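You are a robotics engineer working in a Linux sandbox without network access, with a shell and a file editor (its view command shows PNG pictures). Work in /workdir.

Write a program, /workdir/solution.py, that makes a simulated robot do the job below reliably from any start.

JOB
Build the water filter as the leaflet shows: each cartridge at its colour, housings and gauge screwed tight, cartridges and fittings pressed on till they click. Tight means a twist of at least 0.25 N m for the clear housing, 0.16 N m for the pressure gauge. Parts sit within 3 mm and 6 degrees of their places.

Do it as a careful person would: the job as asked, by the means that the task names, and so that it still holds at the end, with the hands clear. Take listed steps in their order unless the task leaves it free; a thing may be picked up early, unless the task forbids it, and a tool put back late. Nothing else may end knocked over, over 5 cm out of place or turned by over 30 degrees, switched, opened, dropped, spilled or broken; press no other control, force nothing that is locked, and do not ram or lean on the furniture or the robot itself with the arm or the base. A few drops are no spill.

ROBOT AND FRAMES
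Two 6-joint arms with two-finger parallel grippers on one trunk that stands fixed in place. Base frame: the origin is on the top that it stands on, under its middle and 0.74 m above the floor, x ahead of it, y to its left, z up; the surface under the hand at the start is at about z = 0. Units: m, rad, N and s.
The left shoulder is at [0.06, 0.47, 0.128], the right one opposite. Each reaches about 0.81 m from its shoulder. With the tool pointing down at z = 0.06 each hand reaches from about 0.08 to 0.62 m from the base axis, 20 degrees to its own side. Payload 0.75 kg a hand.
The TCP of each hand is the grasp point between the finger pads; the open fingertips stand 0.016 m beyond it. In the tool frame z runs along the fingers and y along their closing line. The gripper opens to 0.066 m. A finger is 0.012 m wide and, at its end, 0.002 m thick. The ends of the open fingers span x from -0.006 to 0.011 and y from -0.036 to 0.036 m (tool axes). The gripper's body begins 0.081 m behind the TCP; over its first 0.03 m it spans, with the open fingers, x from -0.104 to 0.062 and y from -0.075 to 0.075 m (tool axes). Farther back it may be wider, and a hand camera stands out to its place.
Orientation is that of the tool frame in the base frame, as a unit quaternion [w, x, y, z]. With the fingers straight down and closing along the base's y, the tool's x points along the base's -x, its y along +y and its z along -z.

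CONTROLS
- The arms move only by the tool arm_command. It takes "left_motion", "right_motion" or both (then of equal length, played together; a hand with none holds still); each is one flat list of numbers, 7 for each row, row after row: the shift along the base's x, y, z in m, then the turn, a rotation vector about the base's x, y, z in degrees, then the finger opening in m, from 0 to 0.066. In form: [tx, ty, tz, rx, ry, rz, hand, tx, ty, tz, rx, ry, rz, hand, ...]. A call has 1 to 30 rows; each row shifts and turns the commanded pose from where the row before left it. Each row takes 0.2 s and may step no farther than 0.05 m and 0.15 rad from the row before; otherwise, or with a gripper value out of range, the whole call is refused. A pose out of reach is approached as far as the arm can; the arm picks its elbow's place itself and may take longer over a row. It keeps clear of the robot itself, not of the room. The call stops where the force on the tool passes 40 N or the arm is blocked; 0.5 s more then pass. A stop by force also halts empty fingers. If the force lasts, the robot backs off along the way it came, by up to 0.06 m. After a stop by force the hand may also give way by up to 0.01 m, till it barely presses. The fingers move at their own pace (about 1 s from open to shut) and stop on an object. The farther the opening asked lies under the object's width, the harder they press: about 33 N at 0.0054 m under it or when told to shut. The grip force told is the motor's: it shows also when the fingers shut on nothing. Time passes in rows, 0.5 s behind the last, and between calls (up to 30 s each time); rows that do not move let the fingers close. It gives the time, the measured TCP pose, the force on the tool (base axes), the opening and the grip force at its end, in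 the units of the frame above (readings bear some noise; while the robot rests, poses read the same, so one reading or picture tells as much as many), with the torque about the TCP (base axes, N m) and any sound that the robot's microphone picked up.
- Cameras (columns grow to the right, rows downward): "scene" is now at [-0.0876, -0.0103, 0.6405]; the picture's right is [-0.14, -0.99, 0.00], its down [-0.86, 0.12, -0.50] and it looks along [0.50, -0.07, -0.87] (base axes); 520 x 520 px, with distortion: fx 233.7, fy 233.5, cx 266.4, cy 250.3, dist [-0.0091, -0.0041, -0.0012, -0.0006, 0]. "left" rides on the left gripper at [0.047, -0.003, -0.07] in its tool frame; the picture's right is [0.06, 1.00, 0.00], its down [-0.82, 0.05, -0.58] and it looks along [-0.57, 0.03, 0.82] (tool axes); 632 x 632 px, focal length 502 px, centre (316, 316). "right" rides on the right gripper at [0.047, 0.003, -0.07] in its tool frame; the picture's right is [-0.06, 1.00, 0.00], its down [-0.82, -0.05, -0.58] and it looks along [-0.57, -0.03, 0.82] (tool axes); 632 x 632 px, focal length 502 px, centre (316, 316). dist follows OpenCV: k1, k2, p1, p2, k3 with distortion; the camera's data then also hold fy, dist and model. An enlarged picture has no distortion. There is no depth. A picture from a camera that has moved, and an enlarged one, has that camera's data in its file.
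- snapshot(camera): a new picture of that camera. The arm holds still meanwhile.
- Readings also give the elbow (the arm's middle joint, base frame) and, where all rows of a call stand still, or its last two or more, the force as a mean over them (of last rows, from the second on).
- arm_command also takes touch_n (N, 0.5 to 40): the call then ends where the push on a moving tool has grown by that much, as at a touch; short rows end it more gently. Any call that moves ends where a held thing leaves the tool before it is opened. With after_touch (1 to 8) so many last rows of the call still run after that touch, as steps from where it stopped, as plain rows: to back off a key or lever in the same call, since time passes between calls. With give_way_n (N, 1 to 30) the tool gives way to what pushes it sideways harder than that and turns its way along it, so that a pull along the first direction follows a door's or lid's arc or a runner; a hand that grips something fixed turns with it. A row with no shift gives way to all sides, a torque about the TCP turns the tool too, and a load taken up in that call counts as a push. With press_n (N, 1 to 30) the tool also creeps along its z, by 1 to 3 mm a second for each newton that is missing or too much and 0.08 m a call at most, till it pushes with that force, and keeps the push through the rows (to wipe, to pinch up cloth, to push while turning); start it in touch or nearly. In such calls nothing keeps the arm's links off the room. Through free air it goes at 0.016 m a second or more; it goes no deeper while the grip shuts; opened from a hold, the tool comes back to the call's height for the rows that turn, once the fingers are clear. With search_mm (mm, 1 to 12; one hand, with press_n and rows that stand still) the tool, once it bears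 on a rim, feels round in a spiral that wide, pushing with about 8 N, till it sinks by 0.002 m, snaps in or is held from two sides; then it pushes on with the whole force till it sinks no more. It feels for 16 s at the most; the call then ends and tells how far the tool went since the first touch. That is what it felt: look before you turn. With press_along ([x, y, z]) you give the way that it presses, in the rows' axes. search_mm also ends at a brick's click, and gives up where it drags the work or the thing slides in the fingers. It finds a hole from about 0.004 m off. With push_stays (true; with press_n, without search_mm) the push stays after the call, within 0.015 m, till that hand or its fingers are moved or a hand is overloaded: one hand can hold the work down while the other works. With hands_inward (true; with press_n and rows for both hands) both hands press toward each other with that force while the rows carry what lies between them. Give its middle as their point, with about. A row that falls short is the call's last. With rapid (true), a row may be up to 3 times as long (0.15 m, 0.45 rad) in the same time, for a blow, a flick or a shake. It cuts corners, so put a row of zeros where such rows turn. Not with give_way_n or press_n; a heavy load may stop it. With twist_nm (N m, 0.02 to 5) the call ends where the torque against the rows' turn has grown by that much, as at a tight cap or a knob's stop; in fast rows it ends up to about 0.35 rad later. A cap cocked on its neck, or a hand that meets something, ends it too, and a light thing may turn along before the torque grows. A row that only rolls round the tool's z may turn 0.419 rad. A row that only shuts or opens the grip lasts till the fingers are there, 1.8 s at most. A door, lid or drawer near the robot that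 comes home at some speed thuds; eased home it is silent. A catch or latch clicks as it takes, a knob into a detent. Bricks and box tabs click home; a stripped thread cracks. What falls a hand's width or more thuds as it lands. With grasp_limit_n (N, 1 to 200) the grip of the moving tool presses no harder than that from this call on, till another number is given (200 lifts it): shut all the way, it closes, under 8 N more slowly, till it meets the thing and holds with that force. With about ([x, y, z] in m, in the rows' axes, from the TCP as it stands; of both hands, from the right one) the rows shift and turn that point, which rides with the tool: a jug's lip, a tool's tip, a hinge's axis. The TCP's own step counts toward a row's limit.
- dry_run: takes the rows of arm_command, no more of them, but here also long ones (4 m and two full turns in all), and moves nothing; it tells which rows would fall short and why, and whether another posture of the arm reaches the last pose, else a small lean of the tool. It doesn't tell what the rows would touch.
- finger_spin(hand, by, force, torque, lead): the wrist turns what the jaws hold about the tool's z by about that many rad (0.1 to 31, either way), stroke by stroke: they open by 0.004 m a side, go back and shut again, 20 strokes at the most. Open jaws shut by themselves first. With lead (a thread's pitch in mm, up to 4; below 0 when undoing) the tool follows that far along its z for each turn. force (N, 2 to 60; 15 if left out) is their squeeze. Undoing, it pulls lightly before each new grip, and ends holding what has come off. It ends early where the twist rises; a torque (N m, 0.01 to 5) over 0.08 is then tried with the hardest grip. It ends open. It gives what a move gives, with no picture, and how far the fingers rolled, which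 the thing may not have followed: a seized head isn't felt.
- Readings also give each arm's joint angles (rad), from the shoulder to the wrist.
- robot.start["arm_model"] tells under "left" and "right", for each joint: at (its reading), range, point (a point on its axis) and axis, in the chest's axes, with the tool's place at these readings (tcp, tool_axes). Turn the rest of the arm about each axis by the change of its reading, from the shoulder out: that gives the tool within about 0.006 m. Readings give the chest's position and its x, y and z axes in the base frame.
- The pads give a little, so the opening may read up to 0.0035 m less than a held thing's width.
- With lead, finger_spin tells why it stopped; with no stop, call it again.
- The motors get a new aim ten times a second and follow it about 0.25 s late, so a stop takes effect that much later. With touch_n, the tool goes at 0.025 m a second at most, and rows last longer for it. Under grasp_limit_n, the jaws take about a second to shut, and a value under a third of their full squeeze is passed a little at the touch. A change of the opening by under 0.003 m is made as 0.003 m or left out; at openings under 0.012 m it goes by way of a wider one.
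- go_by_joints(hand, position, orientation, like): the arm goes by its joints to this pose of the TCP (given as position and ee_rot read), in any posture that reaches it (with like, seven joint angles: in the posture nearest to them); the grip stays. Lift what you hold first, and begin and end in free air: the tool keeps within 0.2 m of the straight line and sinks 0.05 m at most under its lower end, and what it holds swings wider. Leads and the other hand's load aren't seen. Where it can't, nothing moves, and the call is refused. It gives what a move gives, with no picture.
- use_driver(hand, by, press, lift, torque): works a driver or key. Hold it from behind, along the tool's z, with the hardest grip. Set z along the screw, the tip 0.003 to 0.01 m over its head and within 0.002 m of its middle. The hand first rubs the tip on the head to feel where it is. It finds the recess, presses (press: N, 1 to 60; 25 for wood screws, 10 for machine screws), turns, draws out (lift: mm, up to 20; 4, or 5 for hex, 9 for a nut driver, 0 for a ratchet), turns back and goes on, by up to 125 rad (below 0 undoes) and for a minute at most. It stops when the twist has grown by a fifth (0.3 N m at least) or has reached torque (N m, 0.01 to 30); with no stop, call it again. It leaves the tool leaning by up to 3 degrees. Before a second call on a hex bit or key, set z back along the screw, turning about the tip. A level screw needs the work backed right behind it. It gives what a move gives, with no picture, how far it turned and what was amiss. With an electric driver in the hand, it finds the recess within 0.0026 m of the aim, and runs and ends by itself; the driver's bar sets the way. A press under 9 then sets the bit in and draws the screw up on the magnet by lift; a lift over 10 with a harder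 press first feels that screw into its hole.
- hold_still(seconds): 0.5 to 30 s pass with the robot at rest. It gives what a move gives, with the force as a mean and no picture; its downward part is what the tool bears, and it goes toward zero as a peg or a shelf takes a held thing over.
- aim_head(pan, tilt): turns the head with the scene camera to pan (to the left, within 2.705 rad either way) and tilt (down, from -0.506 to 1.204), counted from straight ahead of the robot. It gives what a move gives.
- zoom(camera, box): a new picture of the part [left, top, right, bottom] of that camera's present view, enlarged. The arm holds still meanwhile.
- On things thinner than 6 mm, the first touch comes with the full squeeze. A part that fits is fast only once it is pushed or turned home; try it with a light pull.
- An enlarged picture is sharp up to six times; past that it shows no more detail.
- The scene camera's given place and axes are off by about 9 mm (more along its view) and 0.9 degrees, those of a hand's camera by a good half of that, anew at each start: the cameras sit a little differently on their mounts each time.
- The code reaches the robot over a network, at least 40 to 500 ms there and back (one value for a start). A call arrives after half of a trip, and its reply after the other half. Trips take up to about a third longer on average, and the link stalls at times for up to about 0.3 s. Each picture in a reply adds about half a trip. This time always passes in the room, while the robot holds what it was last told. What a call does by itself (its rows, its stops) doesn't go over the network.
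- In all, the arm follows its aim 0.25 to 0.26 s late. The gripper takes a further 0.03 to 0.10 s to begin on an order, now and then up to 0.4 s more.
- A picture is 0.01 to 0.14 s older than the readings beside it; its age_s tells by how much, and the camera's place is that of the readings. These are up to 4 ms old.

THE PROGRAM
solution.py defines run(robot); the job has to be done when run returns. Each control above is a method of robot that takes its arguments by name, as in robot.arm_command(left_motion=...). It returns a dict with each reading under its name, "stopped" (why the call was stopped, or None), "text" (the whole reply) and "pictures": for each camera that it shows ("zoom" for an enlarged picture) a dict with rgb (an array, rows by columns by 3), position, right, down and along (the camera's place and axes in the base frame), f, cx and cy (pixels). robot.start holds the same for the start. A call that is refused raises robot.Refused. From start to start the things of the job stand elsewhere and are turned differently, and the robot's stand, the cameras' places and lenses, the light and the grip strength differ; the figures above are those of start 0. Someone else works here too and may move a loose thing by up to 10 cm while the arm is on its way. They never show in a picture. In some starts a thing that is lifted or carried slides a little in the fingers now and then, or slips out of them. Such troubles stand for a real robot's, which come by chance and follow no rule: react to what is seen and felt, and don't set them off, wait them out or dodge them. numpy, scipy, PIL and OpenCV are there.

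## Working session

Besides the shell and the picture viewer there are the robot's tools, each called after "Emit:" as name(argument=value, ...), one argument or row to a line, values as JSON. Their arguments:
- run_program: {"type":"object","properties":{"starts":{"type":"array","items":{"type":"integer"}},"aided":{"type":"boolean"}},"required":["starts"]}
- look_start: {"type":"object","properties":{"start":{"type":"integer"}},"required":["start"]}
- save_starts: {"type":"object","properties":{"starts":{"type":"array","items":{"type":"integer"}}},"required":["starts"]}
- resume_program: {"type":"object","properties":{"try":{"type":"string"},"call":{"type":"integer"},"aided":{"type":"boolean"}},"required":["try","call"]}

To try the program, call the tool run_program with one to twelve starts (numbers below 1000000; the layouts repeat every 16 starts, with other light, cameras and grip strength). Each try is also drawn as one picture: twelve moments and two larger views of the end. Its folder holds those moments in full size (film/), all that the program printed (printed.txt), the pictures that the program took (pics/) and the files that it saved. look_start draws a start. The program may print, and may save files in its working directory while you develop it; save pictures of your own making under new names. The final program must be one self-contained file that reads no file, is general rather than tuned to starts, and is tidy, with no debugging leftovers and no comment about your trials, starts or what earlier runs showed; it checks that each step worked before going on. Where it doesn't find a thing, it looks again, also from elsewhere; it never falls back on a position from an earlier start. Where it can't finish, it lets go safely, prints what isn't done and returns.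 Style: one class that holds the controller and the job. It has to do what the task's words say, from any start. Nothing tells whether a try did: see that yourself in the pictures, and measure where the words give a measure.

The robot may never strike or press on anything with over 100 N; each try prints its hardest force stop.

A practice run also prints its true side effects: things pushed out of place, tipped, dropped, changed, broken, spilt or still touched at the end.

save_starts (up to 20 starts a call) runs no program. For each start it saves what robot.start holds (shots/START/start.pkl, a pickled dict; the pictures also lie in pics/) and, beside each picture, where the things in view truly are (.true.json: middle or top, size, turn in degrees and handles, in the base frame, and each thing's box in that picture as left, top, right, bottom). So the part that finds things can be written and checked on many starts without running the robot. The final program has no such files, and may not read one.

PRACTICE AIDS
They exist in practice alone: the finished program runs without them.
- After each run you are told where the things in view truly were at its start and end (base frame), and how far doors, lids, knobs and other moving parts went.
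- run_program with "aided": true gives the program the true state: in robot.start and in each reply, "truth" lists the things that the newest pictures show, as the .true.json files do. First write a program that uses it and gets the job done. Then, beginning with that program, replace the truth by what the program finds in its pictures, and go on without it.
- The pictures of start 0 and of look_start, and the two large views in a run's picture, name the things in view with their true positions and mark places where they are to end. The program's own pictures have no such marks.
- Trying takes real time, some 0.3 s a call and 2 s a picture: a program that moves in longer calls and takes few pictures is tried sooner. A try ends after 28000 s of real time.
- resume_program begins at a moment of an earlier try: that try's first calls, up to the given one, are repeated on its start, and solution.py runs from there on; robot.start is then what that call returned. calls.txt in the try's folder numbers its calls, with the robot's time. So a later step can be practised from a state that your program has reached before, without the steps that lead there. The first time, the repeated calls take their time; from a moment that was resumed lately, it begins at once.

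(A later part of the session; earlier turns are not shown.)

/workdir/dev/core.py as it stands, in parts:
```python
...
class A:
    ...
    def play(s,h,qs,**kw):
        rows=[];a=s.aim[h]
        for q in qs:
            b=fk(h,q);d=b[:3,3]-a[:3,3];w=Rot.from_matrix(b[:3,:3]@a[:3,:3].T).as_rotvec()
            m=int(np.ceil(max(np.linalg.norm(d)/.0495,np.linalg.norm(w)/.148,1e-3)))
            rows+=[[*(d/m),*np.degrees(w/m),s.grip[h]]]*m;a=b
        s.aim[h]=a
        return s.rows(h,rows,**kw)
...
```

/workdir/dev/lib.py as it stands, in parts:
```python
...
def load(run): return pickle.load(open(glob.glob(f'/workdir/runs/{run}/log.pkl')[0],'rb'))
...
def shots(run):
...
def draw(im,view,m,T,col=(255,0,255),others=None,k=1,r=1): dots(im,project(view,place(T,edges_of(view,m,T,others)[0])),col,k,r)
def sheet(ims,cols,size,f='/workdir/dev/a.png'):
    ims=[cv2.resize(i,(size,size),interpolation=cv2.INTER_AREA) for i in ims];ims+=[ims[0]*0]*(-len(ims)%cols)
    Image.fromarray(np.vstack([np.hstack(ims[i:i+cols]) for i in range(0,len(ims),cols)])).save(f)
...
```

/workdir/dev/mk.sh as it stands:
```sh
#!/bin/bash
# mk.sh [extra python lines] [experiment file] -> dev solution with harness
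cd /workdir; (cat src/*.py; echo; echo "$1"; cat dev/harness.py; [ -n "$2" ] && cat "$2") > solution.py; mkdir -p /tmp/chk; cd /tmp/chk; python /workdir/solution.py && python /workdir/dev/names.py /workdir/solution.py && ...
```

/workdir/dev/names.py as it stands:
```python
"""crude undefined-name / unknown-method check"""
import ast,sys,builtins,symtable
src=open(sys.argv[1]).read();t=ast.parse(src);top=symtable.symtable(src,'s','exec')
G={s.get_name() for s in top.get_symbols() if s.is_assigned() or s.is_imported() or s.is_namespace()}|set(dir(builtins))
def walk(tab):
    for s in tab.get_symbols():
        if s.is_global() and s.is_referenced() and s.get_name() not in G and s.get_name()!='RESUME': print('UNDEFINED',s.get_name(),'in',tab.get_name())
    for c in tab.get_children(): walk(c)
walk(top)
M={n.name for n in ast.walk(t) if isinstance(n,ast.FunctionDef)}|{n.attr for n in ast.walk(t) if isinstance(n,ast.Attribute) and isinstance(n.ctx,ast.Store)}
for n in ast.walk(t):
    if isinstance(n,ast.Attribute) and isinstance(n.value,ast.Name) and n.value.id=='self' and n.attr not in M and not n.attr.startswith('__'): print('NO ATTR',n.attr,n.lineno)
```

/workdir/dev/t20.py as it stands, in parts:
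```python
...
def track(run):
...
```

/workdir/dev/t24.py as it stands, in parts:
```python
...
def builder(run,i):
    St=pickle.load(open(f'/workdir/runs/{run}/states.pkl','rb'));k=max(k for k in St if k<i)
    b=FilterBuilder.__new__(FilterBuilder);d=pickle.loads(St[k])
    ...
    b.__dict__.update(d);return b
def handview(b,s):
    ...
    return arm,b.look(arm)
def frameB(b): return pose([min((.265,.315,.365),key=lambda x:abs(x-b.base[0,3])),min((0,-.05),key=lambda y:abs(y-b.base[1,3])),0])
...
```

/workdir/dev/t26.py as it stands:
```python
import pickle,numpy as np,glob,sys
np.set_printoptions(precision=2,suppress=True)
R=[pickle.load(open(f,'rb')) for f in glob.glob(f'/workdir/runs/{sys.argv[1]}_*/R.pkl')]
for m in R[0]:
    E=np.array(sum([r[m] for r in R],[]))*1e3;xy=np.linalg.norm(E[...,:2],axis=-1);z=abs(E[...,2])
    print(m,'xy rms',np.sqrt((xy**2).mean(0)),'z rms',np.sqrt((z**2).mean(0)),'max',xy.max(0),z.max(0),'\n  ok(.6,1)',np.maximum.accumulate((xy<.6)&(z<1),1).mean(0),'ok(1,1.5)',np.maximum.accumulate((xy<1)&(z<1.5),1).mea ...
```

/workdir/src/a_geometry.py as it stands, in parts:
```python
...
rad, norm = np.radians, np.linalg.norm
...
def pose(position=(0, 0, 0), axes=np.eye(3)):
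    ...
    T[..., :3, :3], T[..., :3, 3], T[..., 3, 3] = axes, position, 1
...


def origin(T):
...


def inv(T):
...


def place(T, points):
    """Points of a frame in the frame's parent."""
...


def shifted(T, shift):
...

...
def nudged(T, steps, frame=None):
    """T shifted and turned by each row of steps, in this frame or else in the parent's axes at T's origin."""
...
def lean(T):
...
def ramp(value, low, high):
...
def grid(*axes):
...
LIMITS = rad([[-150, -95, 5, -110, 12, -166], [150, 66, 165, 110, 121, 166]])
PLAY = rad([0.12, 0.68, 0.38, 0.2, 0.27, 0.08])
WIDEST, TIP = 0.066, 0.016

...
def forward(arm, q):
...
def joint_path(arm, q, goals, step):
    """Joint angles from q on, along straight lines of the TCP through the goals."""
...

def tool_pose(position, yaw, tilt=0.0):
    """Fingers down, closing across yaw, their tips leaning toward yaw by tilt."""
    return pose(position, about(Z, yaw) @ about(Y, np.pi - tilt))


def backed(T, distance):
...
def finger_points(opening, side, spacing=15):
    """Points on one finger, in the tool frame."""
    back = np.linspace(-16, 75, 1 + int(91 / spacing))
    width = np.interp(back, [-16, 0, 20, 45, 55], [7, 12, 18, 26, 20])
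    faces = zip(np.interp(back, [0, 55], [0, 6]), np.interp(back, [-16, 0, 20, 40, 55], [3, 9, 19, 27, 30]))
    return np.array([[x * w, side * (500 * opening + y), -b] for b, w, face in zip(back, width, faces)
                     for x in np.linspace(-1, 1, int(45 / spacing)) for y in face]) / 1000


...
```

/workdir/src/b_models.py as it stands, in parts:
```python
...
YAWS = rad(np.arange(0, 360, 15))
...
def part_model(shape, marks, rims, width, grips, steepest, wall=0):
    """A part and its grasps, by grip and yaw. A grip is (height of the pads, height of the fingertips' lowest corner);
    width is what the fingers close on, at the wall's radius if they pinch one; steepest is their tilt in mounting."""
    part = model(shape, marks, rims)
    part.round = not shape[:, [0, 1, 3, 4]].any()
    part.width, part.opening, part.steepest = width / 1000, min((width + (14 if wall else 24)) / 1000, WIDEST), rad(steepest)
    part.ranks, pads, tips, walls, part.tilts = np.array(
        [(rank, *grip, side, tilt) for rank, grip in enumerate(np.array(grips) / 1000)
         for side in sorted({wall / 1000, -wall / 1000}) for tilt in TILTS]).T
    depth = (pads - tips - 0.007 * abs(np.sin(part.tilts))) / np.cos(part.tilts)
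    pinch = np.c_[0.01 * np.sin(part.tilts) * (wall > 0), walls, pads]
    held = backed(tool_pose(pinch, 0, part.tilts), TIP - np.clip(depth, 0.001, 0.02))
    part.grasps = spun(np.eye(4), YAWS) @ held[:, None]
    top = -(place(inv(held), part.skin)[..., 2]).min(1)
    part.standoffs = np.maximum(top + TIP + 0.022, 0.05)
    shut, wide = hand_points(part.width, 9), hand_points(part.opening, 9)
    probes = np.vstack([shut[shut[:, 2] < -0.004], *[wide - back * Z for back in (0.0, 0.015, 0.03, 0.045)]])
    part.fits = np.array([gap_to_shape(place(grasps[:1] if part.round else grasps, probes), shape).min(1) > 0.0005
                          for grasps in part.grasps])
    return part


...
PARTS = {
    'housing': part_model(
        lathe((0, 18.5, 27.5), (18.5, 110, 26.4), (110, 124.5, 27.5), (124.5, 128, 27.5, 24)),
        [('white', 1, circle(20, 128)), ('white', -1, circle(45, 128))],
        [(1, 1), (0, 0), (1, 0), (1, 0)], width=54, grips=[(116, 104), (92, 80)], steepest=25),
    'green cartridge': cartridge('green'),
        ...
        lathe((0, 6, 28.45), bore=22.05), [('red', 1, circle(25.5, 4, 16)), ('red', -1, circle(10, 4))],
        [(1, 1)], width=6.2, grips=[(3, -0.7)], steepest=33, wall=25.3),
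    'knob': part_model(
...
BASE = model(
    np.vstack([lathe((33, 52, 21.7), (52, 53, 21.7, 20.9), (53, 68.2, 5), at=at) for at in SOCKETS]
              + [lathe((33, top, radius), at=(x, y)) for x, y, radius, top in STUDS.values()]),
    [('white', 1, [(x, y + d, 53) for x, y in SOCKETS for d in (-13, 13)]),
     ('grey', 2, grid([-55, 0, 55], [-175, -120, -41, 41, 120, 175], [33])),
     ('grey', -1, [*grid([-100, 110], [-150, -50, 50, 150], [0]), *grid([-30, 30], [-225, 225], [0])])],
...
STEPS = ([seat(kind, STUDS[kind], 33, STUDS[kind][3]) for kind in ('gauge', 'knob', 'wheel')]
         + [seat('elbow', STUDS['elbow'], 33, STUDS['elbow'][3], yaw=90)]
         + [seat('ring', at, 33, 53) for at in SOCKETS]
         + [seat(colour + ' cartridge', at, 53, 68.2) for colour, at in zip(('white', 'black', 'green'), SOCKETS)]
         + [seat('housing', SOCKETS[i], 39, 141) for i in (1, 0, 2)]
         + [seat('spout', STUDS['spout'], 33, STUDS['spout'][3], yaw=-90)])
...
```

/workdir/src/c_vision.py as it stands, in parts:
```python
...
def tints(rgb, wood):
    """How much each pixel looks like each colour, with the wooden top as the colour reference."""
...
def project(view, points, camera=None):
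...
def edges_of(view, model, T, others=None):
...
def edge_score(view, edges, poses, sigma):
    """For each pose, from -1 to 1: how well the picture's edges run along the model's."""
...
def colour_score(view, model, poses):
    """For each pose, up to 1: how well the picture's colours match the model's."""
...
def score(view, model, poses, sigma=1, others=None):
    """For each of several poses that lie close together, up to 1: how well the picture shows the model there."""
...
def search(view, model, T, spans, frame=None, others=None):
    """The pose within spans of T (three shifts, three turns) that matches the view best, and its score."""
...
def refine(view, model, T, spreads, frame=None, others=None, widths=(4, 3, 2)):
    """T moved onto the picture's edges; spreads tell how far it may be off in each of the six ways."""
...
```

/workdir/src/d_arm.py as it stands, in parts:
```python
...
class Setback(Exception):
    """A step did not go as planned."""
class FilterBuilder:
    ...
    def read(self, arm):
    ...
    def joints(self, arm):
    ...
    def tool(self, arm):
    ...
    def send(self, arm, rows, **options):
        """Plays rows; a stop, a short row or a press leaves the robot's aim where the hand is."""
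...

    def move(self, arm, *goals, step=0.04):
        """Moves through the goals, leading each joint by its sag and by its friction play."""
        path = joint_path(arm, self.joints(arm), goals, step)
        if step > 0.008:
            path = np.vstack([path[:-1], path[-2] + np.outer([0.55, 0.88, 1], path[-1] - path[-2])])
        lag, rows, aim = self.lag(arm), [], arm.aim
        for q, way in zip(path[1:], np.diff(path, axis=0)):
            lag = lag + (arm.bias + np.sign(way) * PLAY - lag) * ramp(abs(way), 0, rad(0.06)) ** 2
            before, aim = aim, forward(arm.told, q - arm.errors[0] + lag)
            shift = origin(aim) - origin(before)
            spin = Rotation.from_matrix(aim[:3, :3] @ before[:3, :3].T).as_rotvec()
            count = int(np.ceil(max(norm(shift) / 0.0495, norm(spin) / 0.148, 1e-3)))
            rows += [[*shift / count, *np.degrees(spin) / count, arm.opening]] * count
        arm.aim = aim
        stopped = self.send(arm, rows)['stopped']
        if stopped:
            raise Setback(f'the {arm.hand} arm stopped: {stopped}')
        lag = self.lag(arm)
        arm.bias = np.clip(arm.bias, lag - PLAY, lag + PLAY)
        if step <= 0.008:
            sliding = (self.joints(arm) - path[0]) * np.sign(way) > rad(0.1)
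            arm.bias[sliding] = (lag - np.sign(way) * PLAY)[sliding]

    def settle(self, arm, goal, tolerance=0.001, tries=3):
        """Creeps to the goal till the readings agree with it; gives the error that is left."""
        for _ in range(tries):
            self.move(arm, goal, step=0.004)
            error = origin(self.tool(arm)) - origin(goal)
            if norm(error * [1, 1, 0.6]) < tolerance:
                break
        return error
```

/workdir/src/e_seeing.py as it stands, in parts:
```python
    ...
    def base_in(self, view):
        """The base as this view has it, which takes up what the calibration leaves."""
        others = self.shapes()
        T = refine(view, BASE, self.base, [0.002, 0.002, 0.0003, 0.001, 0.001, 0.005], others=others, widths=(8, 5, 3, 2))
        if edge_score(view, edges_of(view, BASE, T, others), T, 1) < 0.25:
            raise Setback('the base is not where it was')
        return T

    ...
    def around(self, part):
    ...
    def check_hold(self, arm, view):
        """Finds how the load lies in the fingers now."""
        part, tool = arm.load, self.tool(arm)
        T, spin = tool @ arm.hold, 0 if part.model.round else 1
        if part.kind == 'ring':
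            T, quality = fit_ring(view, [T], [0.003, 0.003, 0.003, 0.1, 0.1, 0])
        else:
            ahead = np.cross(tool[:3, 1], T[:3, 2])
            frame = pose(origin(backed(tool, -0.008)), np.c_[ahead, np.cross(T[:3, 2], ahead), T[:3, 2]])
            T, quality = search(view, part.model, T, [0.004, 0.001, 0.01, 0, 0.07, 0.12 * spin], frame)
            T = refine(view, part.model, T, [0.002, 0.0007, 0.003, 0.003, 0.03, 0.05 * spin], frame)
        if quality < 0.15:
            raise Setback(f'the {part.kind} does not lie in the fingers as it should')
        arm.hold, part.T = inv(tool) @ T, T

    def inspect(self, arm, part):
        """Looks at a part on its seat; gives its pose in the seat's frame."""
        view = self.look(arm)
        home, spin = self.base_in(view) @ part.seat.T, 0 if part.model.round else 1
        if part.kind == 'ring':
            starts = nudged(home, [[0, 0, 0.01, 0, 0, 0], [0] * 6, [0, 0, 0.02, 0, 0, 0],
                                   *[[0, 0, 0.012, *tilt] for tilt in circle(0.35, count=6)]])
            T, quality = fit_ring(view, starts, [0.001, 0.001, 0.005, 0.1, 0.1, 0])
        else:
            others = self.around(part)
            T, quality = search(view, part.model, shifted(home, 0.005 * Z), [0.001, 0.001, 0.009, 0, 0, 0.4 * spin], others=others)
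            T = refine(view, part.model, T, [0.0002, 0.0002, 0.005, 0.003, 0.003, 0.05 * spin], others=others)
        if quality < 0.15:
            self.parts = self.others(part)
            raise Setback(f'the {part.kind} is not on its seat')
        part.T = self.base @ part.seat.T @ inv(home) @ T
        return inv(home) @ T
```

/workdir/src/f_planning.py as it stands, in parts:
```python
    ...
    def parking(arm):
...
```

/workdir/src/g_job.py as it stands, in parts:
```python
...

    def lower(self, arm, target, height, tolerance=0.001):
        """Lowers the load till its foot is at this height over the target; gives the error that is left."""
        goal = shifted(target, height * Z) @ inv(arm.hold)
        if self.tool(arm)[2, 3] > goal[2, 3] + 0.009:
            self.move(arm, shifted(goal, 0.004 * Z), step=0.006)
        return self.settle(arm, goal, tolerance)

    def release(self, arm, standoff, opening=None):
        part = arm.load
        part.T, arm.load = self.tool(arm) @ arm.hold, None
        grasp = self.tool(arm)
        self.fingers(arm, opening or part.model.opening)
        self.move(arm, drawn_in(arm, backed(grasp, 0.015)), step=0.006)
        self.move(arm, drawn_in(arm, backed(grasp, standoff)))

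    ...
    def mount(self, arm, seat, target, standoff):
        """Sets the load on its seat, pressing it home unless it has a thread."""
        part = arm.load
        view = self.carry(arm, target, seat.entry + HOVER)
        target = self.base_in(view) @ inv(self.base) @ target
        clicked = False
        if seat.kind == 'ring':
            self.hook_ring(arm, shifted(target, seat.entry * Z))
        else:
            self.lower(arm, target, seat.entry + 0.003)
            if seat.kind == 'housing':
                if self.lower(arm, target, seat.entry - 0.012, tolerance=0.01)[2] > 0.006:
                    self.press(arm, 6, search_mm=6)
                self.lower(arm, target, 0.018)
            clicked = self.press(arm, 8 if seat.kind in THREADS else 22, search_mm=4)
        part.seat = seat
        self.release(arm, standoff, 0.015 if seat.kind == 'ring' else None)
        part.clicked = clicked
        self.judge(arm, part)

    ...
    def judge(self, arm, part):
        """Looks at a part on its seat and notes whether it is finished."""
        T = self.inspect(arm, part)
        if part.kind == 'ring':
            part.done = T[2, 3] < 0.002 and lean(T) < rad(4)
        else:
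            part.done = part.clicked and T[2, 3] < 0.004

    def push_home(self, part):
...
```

```bash
cd /workdir; python - <<'E'
s=open('src/d_arm.py').read()
old=s[s.index("    def move(self"):s.index("    def settle(")]
new='''    def move(self, arm, *goals, step=0.04):
        """Moves through the goals, leading each joint by its sag and by its friction play."""
        path = joint_path(arm, self.joints(arm), goals, step)
        lag, aims = self.lag(arm), [arm.aim]
        for q, way in zip(path[1:], np.diff(path, axis=0)):
            lag = lag + (arm.bias + np.sign(way) * PLAY - lag) * ramp(abs(way), 0, rad(0.06)) ** 2
            aims.append(forward(arm.told, q - arm.errors[0] + lag))
        arm.aim = aims[-1]
        stopped = self.send(arm, [[*row, arm.opening] for row in rows_through(np.array(aims), step)])['stopped']
        if stopped:
            raise Setback(f'the {arm.hand} arm stopped: {stopped}')
        lag = self.lag(arm)
        arm.bias = np.clip(arm.bias, lag - PLAY, lag + PLAY)
        if step <= 0.008:
            sliding = (self.joints(arm) - path[0]) * np.sign(way) > rad(0.15)
            arm.bias[sliding] = (lag - np.sign(way) * PLAY)[sliding]

'''
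s=s.replace(old,new);open('src/d_arm.py','w').write(s)
s=open('src/a_geometry.py').read()
s=s.replace('''def tool_pose(''','''def rows_through(aims, step):
    """Rows of shifts and turns through these poses, no longer than about step, that slow down at the end."""
    legs = np.c_[np.diff(origin(aims), axis=0), Rotation.from_matrix(aims[1:, :3, :3] @ inv(aims[:-1, :3, :3])).as_rotvec()]
    counts = np.maximum(norm(legs[:, :3], axis=1) / (1.2 * step), norm(legs[:, 3:], axis=1) / min(7 * step, 0.148))
    counts = np.ceil(counts + 1e-9).astype(int)
    rows = np.repeat(legs * [1, 1, 1, *np.degrees([1, 1, 1])] / counts[:, None], counts, 0)
    while norm(rows[-1, :3]) > EASE[0] * step + EASE[1]:
        rows = np.vstack([rows[:-1], np.outer([0.6, 0.4], rows[-1])])
    return rows


EASE = [0.1, 0.0005]


def tool_pose(''');open('src/a_geometry.py','w').write(s)
E
cat > dev/x1.py <<'E'
def trim(arm,q,goal,point,w,gain=1,dead=0):
    P=place(forward(arm,q+1e-4*np.eye(7,6)),point)[:,0];J=(P[:6]-P[6]).T/1e-4
    e=place(goal,point)[0]-P[6]
    if abs(e[2])<dead: w=w*[1,0,0,1,1,1];J=J[:2];e=e[:2]
    return forward(arm,q+gain*w*(np.linalg.pinv(J*w)@e))
def _build(self):
    rng=np.random.default_rng(0)
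    for arm in self.arms:
        self.move(arm, shifted(self.tool(arm), max(0.26 - self.tool(arm)[2, 3], 0) * Z), self.parking(arm))
    arm=self.arms[1];R={}
    point=np.array([0,0,.013])
    for k in range(8):
        G=tool_pose([.36,rng.uniform(-.14,-.03),.13],rng.uniform(0,2),rng.uniform(0,.2))
        for mode in range(5):
            PLAY[:]=rad([.11,.66,.25,.1,.12,.09]);step=[.004,.002,.004,.004,.002][mode]
            self.move(arm,shifted(G,.02*Z)) if k+mode else self.move(arm,tool_pose([.34,-.14,.24],1),shifted(G,.02*Z))
            for g in (shifted(G,.004*Z),shifted(G,np.r_[rng.normal(0,.003,2),0])):
                E=[]
                for i in range(5):
                    q=self.joints(arm)
                    t=g if mode<2 or i==0 else trim(arm,q,g,point,np.array([0,0,1,1,1,0]),[1,.7,.8][mode-2],.0008)
                    self.move(arm,t,step=step);E.append(place(self.tool(arm),point)[0]-place(g,point)[0])
                R.setdefault(mode,[]).append(E)
    pickle.dump(R,open('R.pkl','wb'))
FilterBuilder.build=_build
E
dev/mk.sh "" dev/x1.py
```

```text
UNDEFINED fit_ring in locate
UNDEFINED fit_ring in check_hold
UNDEFINED fit_ring in inspect
1402 /workdir/solution.py
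```

Emit:
run_program(
  starts=[4],
  aided=true,
)

```text
start 4: the program ran to its end; ended at 635 s after 442 calls; force stops 0; side effects: none; picture: runs/025_start4/film.png
truly, at the start (base frame, m): red seal ring middle [0.54, -0.013, 0.015], turned -93.0 degrees; red seal ring middle [0.536, -0.084, 0.015], turned -93.0 degrees; red seal ring middle [0.531, -0.156, 0.015], turned -93.0 degrees; white cartridge middle [0.331, 0.273, 0.044], turned -148.0 degrees; clear housing middle [0.207, -0.241, 0.064], turned -25.0 degrees; black cartridge middle [0.256, 0.207, 0.044], turned -44.0 degrees; clear housing middle [0.26, -0.343, 0.064], turned -61.0 degrees; green cartridge middle [0.445, 0.196, 0.044], turned 124.0 degrees; clear housing middle [0.498, -0.248, 0.064], turned -87.0 degrees; inlet elbow middle [0.207, 0.397, 0.018], turned -48.0 degrees; blue knob middle [0.425, -0.465, 0.014], turned -32.0 degrees; swan neck spout middle [0.393, -0.311, 0.07], turned 117.0 degrees; yellow month wheel middle [0.185, 0.296, 0.007], turned -155.0 degrees; pressure gauge middle [0.479, 0.384, 0.017], turned -106.0 degrees; filter base middle [0.365, -0.05, 0.035], turned -90.0 degrees; ring rest middle [0.536, -0.084, 0.006], turned -93.0 degrees
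truly, at the end (base frame, m): red seal ring middle [0.54, -0.013, 0.015], turned -93.0 degrees; red seal ring middle [0.531, -0.156, 0.015], turned -93.0 degrees; white cartridge middle [0.331, 0.273, 0.044], turned -148.0 degrees; clear housing middle [0.207, -0.241, 0.064], turned -25.0 degrees; black cartridge middle [0.256, 0.207, 0.044], turned -44.0 degrees; clear housing middle [0.26, -0.343, 0.064], turned -61.0 degrees; green cartridge middle [0.445, 0.196, 0.044], turned 124.0 degrees; clear housing middle [0.498, -0.248, 0.064], turned -87.0 degrees; inlet elbow middle [0.207, 0.397, 0.018], turned -48.0 degrees; blue knob middle [0.425, -0.465, 0.014], turned -32.0 degrees; swan neck spout middle [0.393, -0.311, 0.07], turned 117.0 degrees; yellow month wheel middle [0.185, 0.296, 0.007], turned -155.0 degrees; pressure gauge middle [0.479, 0.384, 0.017], turned -106.0 degrees; filter base middle [0.365, -0.05, 0.035], turned -90.0 degrees; ring rest middle [0.536, -0.084, 0.006], turned -93.0 degrees; leaflet middle [0.629, 0.27, 0.133], turned -90.0 degrees
cpu 2
```

```bash
cd /workdir; python dev/t26.py 025
```

```text
0 xy rms [1.57 1.14 0.98 1.11 1.15] z rms [2.56 1.94 1.62 1.2  1.13] max [2.6  2.1  1.81 2.39 1.94] [6.82 4.71 4.21 2.5  2.31] 
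  ok(.6,1) [0.12 0.19 0.38 0.38 0.38] ok(1,1.5) [0.25 0.5  0.69 0.88 0.94]
1 xy rms [1.64 1.12 1.09 1.06 0.93] z rms [2.71 1.51 1.69 1.76 1.3 ] max [2.72 2.06 2.12 2.19 2.11] [5.6  3.21 3.21 5.6  2.7 ] 
  ok(.6,1) [0.   0.25 0.31 0.44 0.56] ok(1,1.5) [0.06 0.5  0.62 0.81 0.94]
2 xy rms [1.28 0.81 0.8  0.88 0.82] z rms [3.42 1.74 1.27 1.03 1.  ] max [2.39 1.42 1.45 1.68 1.76] [6.4  4.21 2.7  1.61 2.31] 
  ok(.6,1) [0.   0.19 0.5  0.56 0.81] ok(1,1.5) [0.12 0.56 0.69 0.94 1.  ]
3 xy rms [1.84 0.86 0.79 0.98 0.97] z rms [3.04 1.51 1.19 1.33 1.02] max [3.41 1.72 1.64 1.71 1.68] [6.11 3.9  2.7  3.3  3.3 ] 
  ok(.6,1) [0.06 0.19 0.5  0.5  0.56] ok(1,1.5) [0.12 0.5  0.75 0.88 1.  ]
4 xy rms [1.38 0.95 1.06 0.59 0.81] z rms [3.32 1.38 1.28 0.91 0.85] max [2.54 1.56 1.88 1.27 1.36] [6.31 3.11 2.92 1.9  1.8 ] 
  ok(.6,1) [0.   0.12 0.31 0.56 0.62] ok(1,1.5) [0.06 0.56 0.75 1.   1.  ]
```

```bash
cd /workdir/dev; python - <<'E'
from t20 import *
O=[o for o in track('025_start4') if o.h=='right'][1:]
R=pickle.load(open('../runs/025_start4/R.pkl','rb'))
f=lambda v:' '.join('%5.2f'%x for x in v)
for k in range(5,14):
    kk,mode=divmod(k,5)
    for i in(0,1,2,3,6,7):
        o=O[11*k+i];e='' if i==0 else f(1e3*R[mode][2*kk+(i>5)][(i-1)%5])
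        print(mode,i,'%2d'%o.n,'dq',f((o.q-o.q0)[:5]),'| lag',f((o.aims[-1]-o.q)[:5]),'|',e)
E
```

```text
0 0  9 dq -5.42 -10.86 12.42  2.01 -2.47 | lag  0.49 -1.19  0.98 -1.20 -1.48 | 
0 1 12 dq -0.00 -0.11  3.92 -0.26 -4.37 | lag  0.76  0.37  0.88 -1.60 -1.66 | -0.26 -1.23  1.80
0 2  3 dq  0.17  0.17  0.06 -0.38 -0.43 | lag  0.85  0.50  0.21 -1.62 -1.41 |  0.63 -0.36  0.20
0 3  2 dq  0.18  0.14 -0.03 -0.22  0.13 | lag  0.77  0.49  0.08 -1.42 -1.05 | -0.07 -0.23 -0.80
0 6  4 dq -0.04  0.08  0.08  0.02  0.06 | lag  0.64 -1.04  1.62 -1.23 -2.39 |  1.41  0.74  3.70
0 7  3 dq  0.01 -0.10  1.21  0.02 -0.99 | lag  0.77 -1.16  1.47 -1.33 -2.35 | -0.11 -0.78 -1.70
1 0  3 dq -0.14 -0.44 -2.85 -0.46  3.56 | lag  0.64 -1.13 -0.21 -1.48 -0.99 | 
1 1 14 dq  0.02  0.48  0.82 -0.02 -1.53 | lag  0.69  0.28  1.11 -1.15 -2.15 |  1.36 -0.63  5.60
1 2  5 dq  0.03  0.13  0.73  0.21 -1.11 | lag  0.70  0.33  1.20 -1.03 -1.97 |  1.07  0.54  0.90
1 3  3 dq  0.01 -0.08  0.75  0.29 -0.13 | lag  0.69  0.46  0.54 -1.21 -1.42 | -1.86 -1.01 -2.40
1 6 11 dq  0.25  0.68  0.21  0.14 -0.69 | lag  0.69  0.41  0.49 -1.32 -1.48 | -0.40  0.82  0.00
1 7  4 dq -0.01 -0.03  0.10  0.04  0.28 | lag  0.37  0.53 -0.26 -1.37 -1.24 | -1.46 -0.24 -0.30
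2 0  3 dq  0.02 -1.22 -1.41  0.02  2.97 | lag  0.86 -1.21 -0.08 -1.56 -1.02 | 
2 1  9 dq  0.09  0.17  1.40 -0.14 -1.79 | lag  0.74  0.38  0.93 -1.46 -1.94 | -0.47  0.31  4.70
2 2  4 dq -0.06  0.06  1.16 -0.13 -1.44 | lag  0.79  0.32  0.69 -1.58 -1.71 |  0.09 -0.48 -1.70
2 3  3 dq  0.07  0.05 -0.08  0.01  0.14 | lag  0.72  0.26 -0.06 -1.28 -1.26 | -0.43 -0.19 -1.70
2 6  4 dq  0.42  0.97 -0.76  0.27  0.23 | lag  0.73  0.35 -0.06 -1.36 -1.19 | -0.82  1.21  1.10
2 7  4 dq  0.02  0.08  0.08 -0.34 -0.01 | lag  0.70  0.27  0.57 -1.64 -1.35 | -0.29  0.23 -0.00
3 0  4 dq -0.45 -1.13 -2.00  0.62  3.42 | lag  0.45 -1.28  0.17 -1.36 -1.42 | 
3 1  9 dq -0.25 -0.09  2.38  0.07 -2.98 | lag  0.60  0.38  0.54 -1.38 -1.57 |  0.53 -1.06  2.80
3 2  2 dq -0.00  0.02  0.38 -0.01 -0.52 | lag  0.60  0.36  0.55 -1.12 -1.65 |  0.65 -1.04  0.70
3 3  1 dq  0.00 -0.00  0.01  0.47 -0.05 | lag  0.60  0.36  0.54 -1.35 -1.66 | -0.52  0.24  0.71
3 6  4 dq  0.49  0.12  0.55 -0.23 -0.43 | lag  0.78  0.56  0.34 -1.52 -1.40 | -0.27  0.19  0.30
3 7  1 dq  0.01  0.10 -0.05  0.01  0.07 | lag  0.77  0.46  0.40 -1.60 -1.47 | -0.39  0.27 -0.20
4 0  4 dq -0.34  0.00 -3.86  0.00  3.97 | lag  0.56 -1.39  0.59 -1.50 -1.73 | 
4 1 10 dq -0.09 -0.58  2.90  0.03 -3.25 | lag  0.64 -0.86  0.65 -1.46 -1.63 |  1.01  0.01  4.41
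4 2  4 dq  0.06 -0.07  0.43 -0.02 -0.58 | lag  0.58 -0.79  0.91 -1.26 -1.78 |  0.85  0.35  2.81
4 3  3 dq  0.02  0.04  0.50  0.03 -0.31 | lag  0.56 -0.83  0.85 -1.19 -1.84 | -0.19 -0.39 -0.09
4 6  6 dq -0.36  0.59 -0.44  0.52  0.05 | lag  0.67  0.46 -0.11 -1.62 -1.39 | -0.91  0.07  1.71
4 7  4 dq  0.07  0.01  0.18 -0.40 -0.62 | lag  0.61  0.45  0.47 -1.59 -1.49 |  0.72  0.49  0.71
0 0  7 dq  6.21 16.78 -30.66  4.88 12.35 | lag  0.60 -0.24  0.42 -0.99 -1.68 | 
0 1  6 dq -0.09 -0.15  2.64  0.64 -2.61 | lag  0.46 -1.37  1.56 -1.20 -2.66 | -1.30  1.77  1.10
0 2  3 dq  0.00  0.02  1.06 -0.23 -1.10 | lag  0.32 -1.92  1.64 -1.39 -2.53 | -0.65  1.24 -4.71
0 3  4 dq -0.18 -0.51  0.35 -0.09 -0.06 | lag  0.36 -1.97  1.37 -1.28 -2.10 |  0.40 -0.73 -1.90
0 6  3 dq -0.16 -0.32  1.04  0.01 -0.58 | lag  0.43 -1.89  1.27 -1.23 -2.12 |  0.15  0.46  0.70
0 7  1 dq  0.00 -0.04  0.01 -0.01  0.27 | lag  0.42 -1.85  1.38 -1.23 -2.41 | -0.48 -0.39  0.90
1 0  3 dq  0.14  0.30 -4.29 -0.01  3.26 | lag  0.81 -0.46  0.85 -1.45 -2.14 | 
1 1 12 dq  0.23  0.25  3.19 -0.04 -2.92 | lag  0.74 -0.57  1.15 -1.43 -2.13 | -0.20  0.71 -1.60
1 2 10 dq -0.00 -0.53  0.01 -0.08  0.09 | lag  0.45 -1.48  0.52 -1.34 -1.72 | -0.12  0.28  3.21
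1 3  8 dq -0.13  0.28 -0.19  0.10  0.40 | lag  0.52 -0.01  0.59 -1.28 -1.96 |  0.09 -0.80  1.60
1 6  7 dq -0.04 -0.05  0.43  0.01 -0.37 | lag  0.65 -1.32  1.37 -1.32 -2.40 |  0.42  0.18  1.80
1 7  3 dq  0.03  0.03  0.10 -0.01 -0.02 | lag  0.65 -1.44  1.77 -1.32 -2.81 |  0.01  0.06  1.00
2 0  2 dq  0.02  0.06 -4.38 -0.02  3.69 | lag  0.53 -0.34  0.44 -1.39 -1.69 | 
2 1  7 dq  0.01  0.01  2.24 -0.08 -2.21 | lag  0.48 -0.36  1.69 -1.30 -2.57 |  0.66  1.05  5.30
2 2  4 dq -0.01 -0.04  1.86 -0.02 -1.24 | lag  0.49 -0.32  0.82 -1.32 -2.00 | -0.71 -1.15 -4.21
2 3  4 dq -0.02  0.37 -1.79 -0.12  1.30 | lag  0.52 -0.69  1.33 -1.16 -2.61 |  1.02  0.15  1.79
2 6  3 dq -0.15 -0.13  0.29  0.18 -0.93 | lag  0.49 -0.35  1.38 -1.12 -2.41 |  0.74  0.01  1.60
2 7  2 dq  0.03 -0.04  0.45 -0.01 -0.29 | lag  0.46 -0.31  1.24 -0.94 -2.32 |  0.12 -0.41 -0.40
3 0  4 dq  0.18  0.11 -4.02 -0.70  4.59 | lag  0.80 -1.99  1.18 -1.52 -2.35 | 
3 1  6 dq  0.12 -0.27  2.97  0.03 -2.92 | lag  0.80 -2.06  1.69 -1.48 -2.77 | -0.01 -0.11  1.30
3 2  2 dq  0.06  0.06 -0.01 -0.00 -0.06 | lag  0.74 -2.12  1.87 -1.46 -2.91 | -0.31  0.39  0.80
3 3  1 dq  0.01 -0.05  0.12  0.01 -0.07 | lag  0.73 -2.07  1.75 -1.64 -2.78 | -0.52  0.29  0.60
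3 6  5 dq -0.08 -0.32  1.68  0.26 -1.08 | lag  0.25 -1.59  0.98 -0.96 -2.15 | -3.38 -0.19 -1.71
3 7  4 dq -0.23 -0.15 -0.80 -0.29  0.15 | lag  0.48 -1.44  1.03 -1.39 -2.46 |  0.78  0.12  3.90
```

```bash
cd /workdir; python - <<'E'
s=open('src/d_arm.py').read()
old=s[s.index("    def settle("):]
new='''    def settle(self, arm, goal, aside=0.001, upright=0.0012, tries=6):
        """Brings the load's foot, or else the fingertips, to where the goal has them; gives the error that is left.
        Small errors are trimmed by the elbow and the wrist alone, which have the least play."""
        point, errors = origin(arm.hold) if arm.load else TIP * Z, []
        while True:
            q = self.joints(arm)
            points = place(forward(arm, q + 1e-4 * np.eye(7, 6)), point)[:, 0]
            errors.append(error := points[6] - place(goal, point)[0])
            blocked = len(errors) > 2 and norm(error) > 0.0025 and norm(error - errors[-3]) < 0.001
            if norm(error[:2]) < aside and abs(error[2]) < upright or len(errors) > tries or blocked:
                return error
            if norm(error) > 0.008 or lean(inv(goal) @ self.tool(arm)) > rad(2.5):
                self.move(arm, goal, step=0.004)
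            else:
                slopes = (points[2:5] - points[6]).T / 1e-4
                first = int(abs(error[2]) < 0.7 * upright)
                q[2 + first:5] -= 0.9 * np.linalg.solve(slopes[:3 - first, first:], error[:3 - first])
                self.move(arm, forward(arm, q), step=0.003)
'''
s=s.replace(old,new);open('src/d_arm.py','w').write(s)
s=open('src/a_geometry.py').read()
s=s.replace("EASE[0] * step + EASE[1]","0.1 * step + 0.0005").replace("EASE = [0.1, 0.0005]\n\n\n","").replace("PLAY = rad([0.12, 0.68, 0.38, 0.2, 0.27, 0.08])","PLAY = rad([0.11, 0.66, 0.25, 0.1, 0.12, 0.09])")
s=s.replace("return np.array([[x * w, side","return np.array([[x * w + 2.5 * (b < 10), side")
open('src/a_geometry.py','w').write(s)
s=open('src/b_models.py').read()
s=s.replace("""    pinch = np.c_[0.01 * np.sin(part.tilts) * (wall > 0), walls, pads]
    held = backed(tool_pose(pinch, 0, part.tilts), TIP - np.clip(depth, 0.001, 0.02))
""","""    pinch = np.c_[0 * pads, walls, pads]
    held = backed(tool_pose(pinch, 0, part.tilts), TIP - np.clip(depth, 0.001, 0.02)) @ pose(-PAD * X)
""").replace("grips=[(3, -0.7)]","grips=[(3, 1)]")
open('src/b_models.py','w').write(s)
s=open('src/a_geometry.py').read()
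s=s.replace("WIDEST, TIP = 0.066, 0.016","WIDEST, TIP, PAD = 0.066, 0.016, 0.003")
open('src/a_geometry.py','w').write(s)

s=open('src/e_seeing.py').read()
s=s.replace('''        if part.kind == 'ring':
            part.T = fit_ring(view, [T], [0.003, 0.003, 0.0005, 0.005, 0.005, 0])[0]
        else:
            part.T = refine(view, part.model, T, [0.003, 0.003, 0.0002, 0, 0, 0.05 * spin], others=others)
''','''        part.T = refine(view, part.model, T, [0.003, 0.003, 0.001, 0, 0, 0.05 * spin], others=others)
''')
a=s.index("        if part.kind == 'ring':\n            T, quality = fit_ring(view, [T]");b=s.index("        if quality < 0.15:\n            raise Setback(f'the {part.kind} does not lie")
s=s[:a]+'''        ahead = np.cross(tool[:3, 1], T[:3, 2])
        frame = pose(place(tool, np.array([PAD, 0, 0.01]))[0], np.c_[ahead, np.cross(T[:3, 2], ahead), T[:3, 2]])
        ring = part.kind == 'ring'
        T, quality = search(view, part.model, T, [0.004, 0.001, 0.004 if ring else 0.01, 0, 0.1, 0.12 * spin], frame)
        T = refine(view, part.model, T, [0.002, 0.001, 0.003, 0.03 if ring else 0.005, 0.04, 0.05 * spin], frame, widths=(6, 4, 2))
'''+s[b:]
a=s.index("            starts = nudged(home, [[0, 0, 0.01");b=s.index("        else:\n            others = self.around(part)\n            T, quality = search(view, part.model, shifted(home")
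s=s[:a]+'''            way, tilt, offset, height = grid(YAWS, rad([0, 8, 16, 22, 28, 34]), [0, 0.003, 0.006, 0.01], np.arange(0, 0.023, 0.003)).T
            low = np.c_[np.cos(way), np.sin(way), 0 * way]
            poses = nudged(home, np.c_[low * offset[:, None] + np.outer(height, Z), np.cross(Z, low) * tilt[:, None]])
            poses = poses[(height > 0.028 * np.sin(tilt) - 0.002) & (offset < 0.001 + 0.02 * tilt)]
            others, edges = self.around(part), edges_of(view, part.model, home)
            rough = edge_score(view, edges, poses, 4) + colour_score(view, part.model, poses)
            fits = [refine(view, part.model, T, [0.002, 0.002, 0.003, 0.1, 0.1, 0], others=others, widths=(10, 6, 3, 2))
                    for T in poses[np.argsort(-rough)[:24:4]]]
            qualities = [score(view, part.model, T[None], others=others)[0] for T in fits]
            T, quality = fits[int(np.argmax(qualities))], max(qualities)
'''+s[b:]
s=s.replace('''        T = refine(view, BASE, self.base, [0.002, 0.002, 0.0003, 0.001, 0.001, 0.005], others=others, widths=(8, 5, 3, 2))
''','''        view = SimpleNamespace(**dict(vars(view), open=view.open * (view.tints['red'] < 0.3)))
        T = refine(view, BASE, self.base, [0.003, 0.003, 0.001, 0.002, 0.002, 0.005], others=others, widths=(12, 8, 5, 3, 2))
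''')
open('src/e_seeing.py','w').write(s)
s=open('src/g_job.py').read()
a=s.index("    def lower(");b=s.index("    def release(")
s=s[:a]+'''    def lower(self, arm, target, height, **tolerances):
        """Lowers the load till its foot is at this height over the target; gives the error that is left."""
        goal = shifted(target, height * Z) @ inv(arm.hold)
        if self.tool(arm)[2, 3] > goal[2, 3] + 0.007:
            self.move(arm, shifted(goal, 0.004 * Z), step=0.006)
        return self.settle(arm, goal, **tolerances)

'''+s[b:]
s=s.replace("seat.entry - 0.012, tolerance=0.01)","seat.entry - 0.012, tries=1)")
open('src/g_job.py','w').write(s)
E
cat > dev/t29.py <<'E'
from t24 import *
ims=[]
for run,ids,k in(('018_start2',(227,239,251),4),('018_start4',None,4),('018_start7',None,4)):
    tr=open(f'../runs/{run}/trace.txt').read()
    ids=[int(l.split()[0]) for l in tr.split('\n') if 'inspect' in l and 'lean' in l and int(l.split()[0])>190 and not 'lean0/' in l][:3]
    for s in shots(run):
        if s.i not in ids: continue
        b=builder(run,s.i);arm,v=handview(b,s);b.look=lambda a:v
        R=min([t for t in s.truth if t['name']=='red seal ring'],key=lambda t:norm(np.array(t['centre'])-origin(b.tool(arm))))
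        seat=min(STEPS[4:7],key=lambda st:norm(origin(b.base@st.T)-origin(b.tool(arm))))
        b.parts=[p for p in b.parts if not(p.kind=='ring')];p=SimpleNamespace(kind='ring',model=PARTS['ring'],T=b.base@seat.T,seat=seat);b.parts.append(p)
        t=time.time()
        try: T=b.inspect(arm,p);Bv=b.base_in(v)
        except Setback as e: print(run,s.i,e);ims.append(s.pic['rgb']);continue
        print(run,s.i,(1e3*origin(T)).round(1),'lean %.0f'%np.degrees(lean(T)),R['tilt'],(1e3*(place(frameB(b)@seat.T@T,.003*Z)[0]-R['centre'])).round(1),(1e3*(origin(Bv)-origin(b.base))).round(1),'%.1fs'%(time.time()-t))
        im=s.pic['rgb'].copy();draw(im,v,p.model,Bv@seat.T@T,(0,255,255),b.around(p));draw(im,v,BASE,Bv,(0,255,0));ims.append(im[:400,:400] if project(v,origin(Bv@seat.T))[0,0]<316 else im[:400,232:])
sheet(ims,4,375)
E
cd dev; python t29.py
```

```text
018_start2 227 [ 0.2 -0.7 14.6] lean 24 25 [0.4 0.3 1.3] [-2.8 -1.8 -1.3] 0.5s
018_start2 239 [-2.9 -8.8 14.7] lean 30 31 [ 0.6 -0.3  0.3] [-2.7 -1.3 -0.9] 0.4s
018_start2 251 [-2.9 -8.9 14.3] lean 30 31 [ 0.6 -0.3 -0.1] [-1.8 -2.3 -0.4] 0.4s
018_start4 309 [-5.  -5.3 16.2] lean 32 31 [ 1.8 -1.4  1.8] [-0.5 -0.4 -0.5] 0.4s
018_start4 321 [ 0.3 -7.6 15.2] lean 31 31 [ 3.4 -1.1  0.8] [-1.1  0.7  0.3] 0.4s
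018_start4 333 [ 2.5 -7.2 15.2] lean 31 31 [ 2.9 -0.7  0.8] [-1.4  0.6  0. ] 0.4s
018_start7 209 [ 1.5  7.5 15. ] lean 31 31 [ 1.9 -1.1  0.6] [-1.1  1.7 -0. ] 0.5s
018_start7 230 [1.3 1.5 5.3] lean 25 31 [ 1.2 -6.6 -9. ] [-3.   5.1  0.7] 0.6s
```

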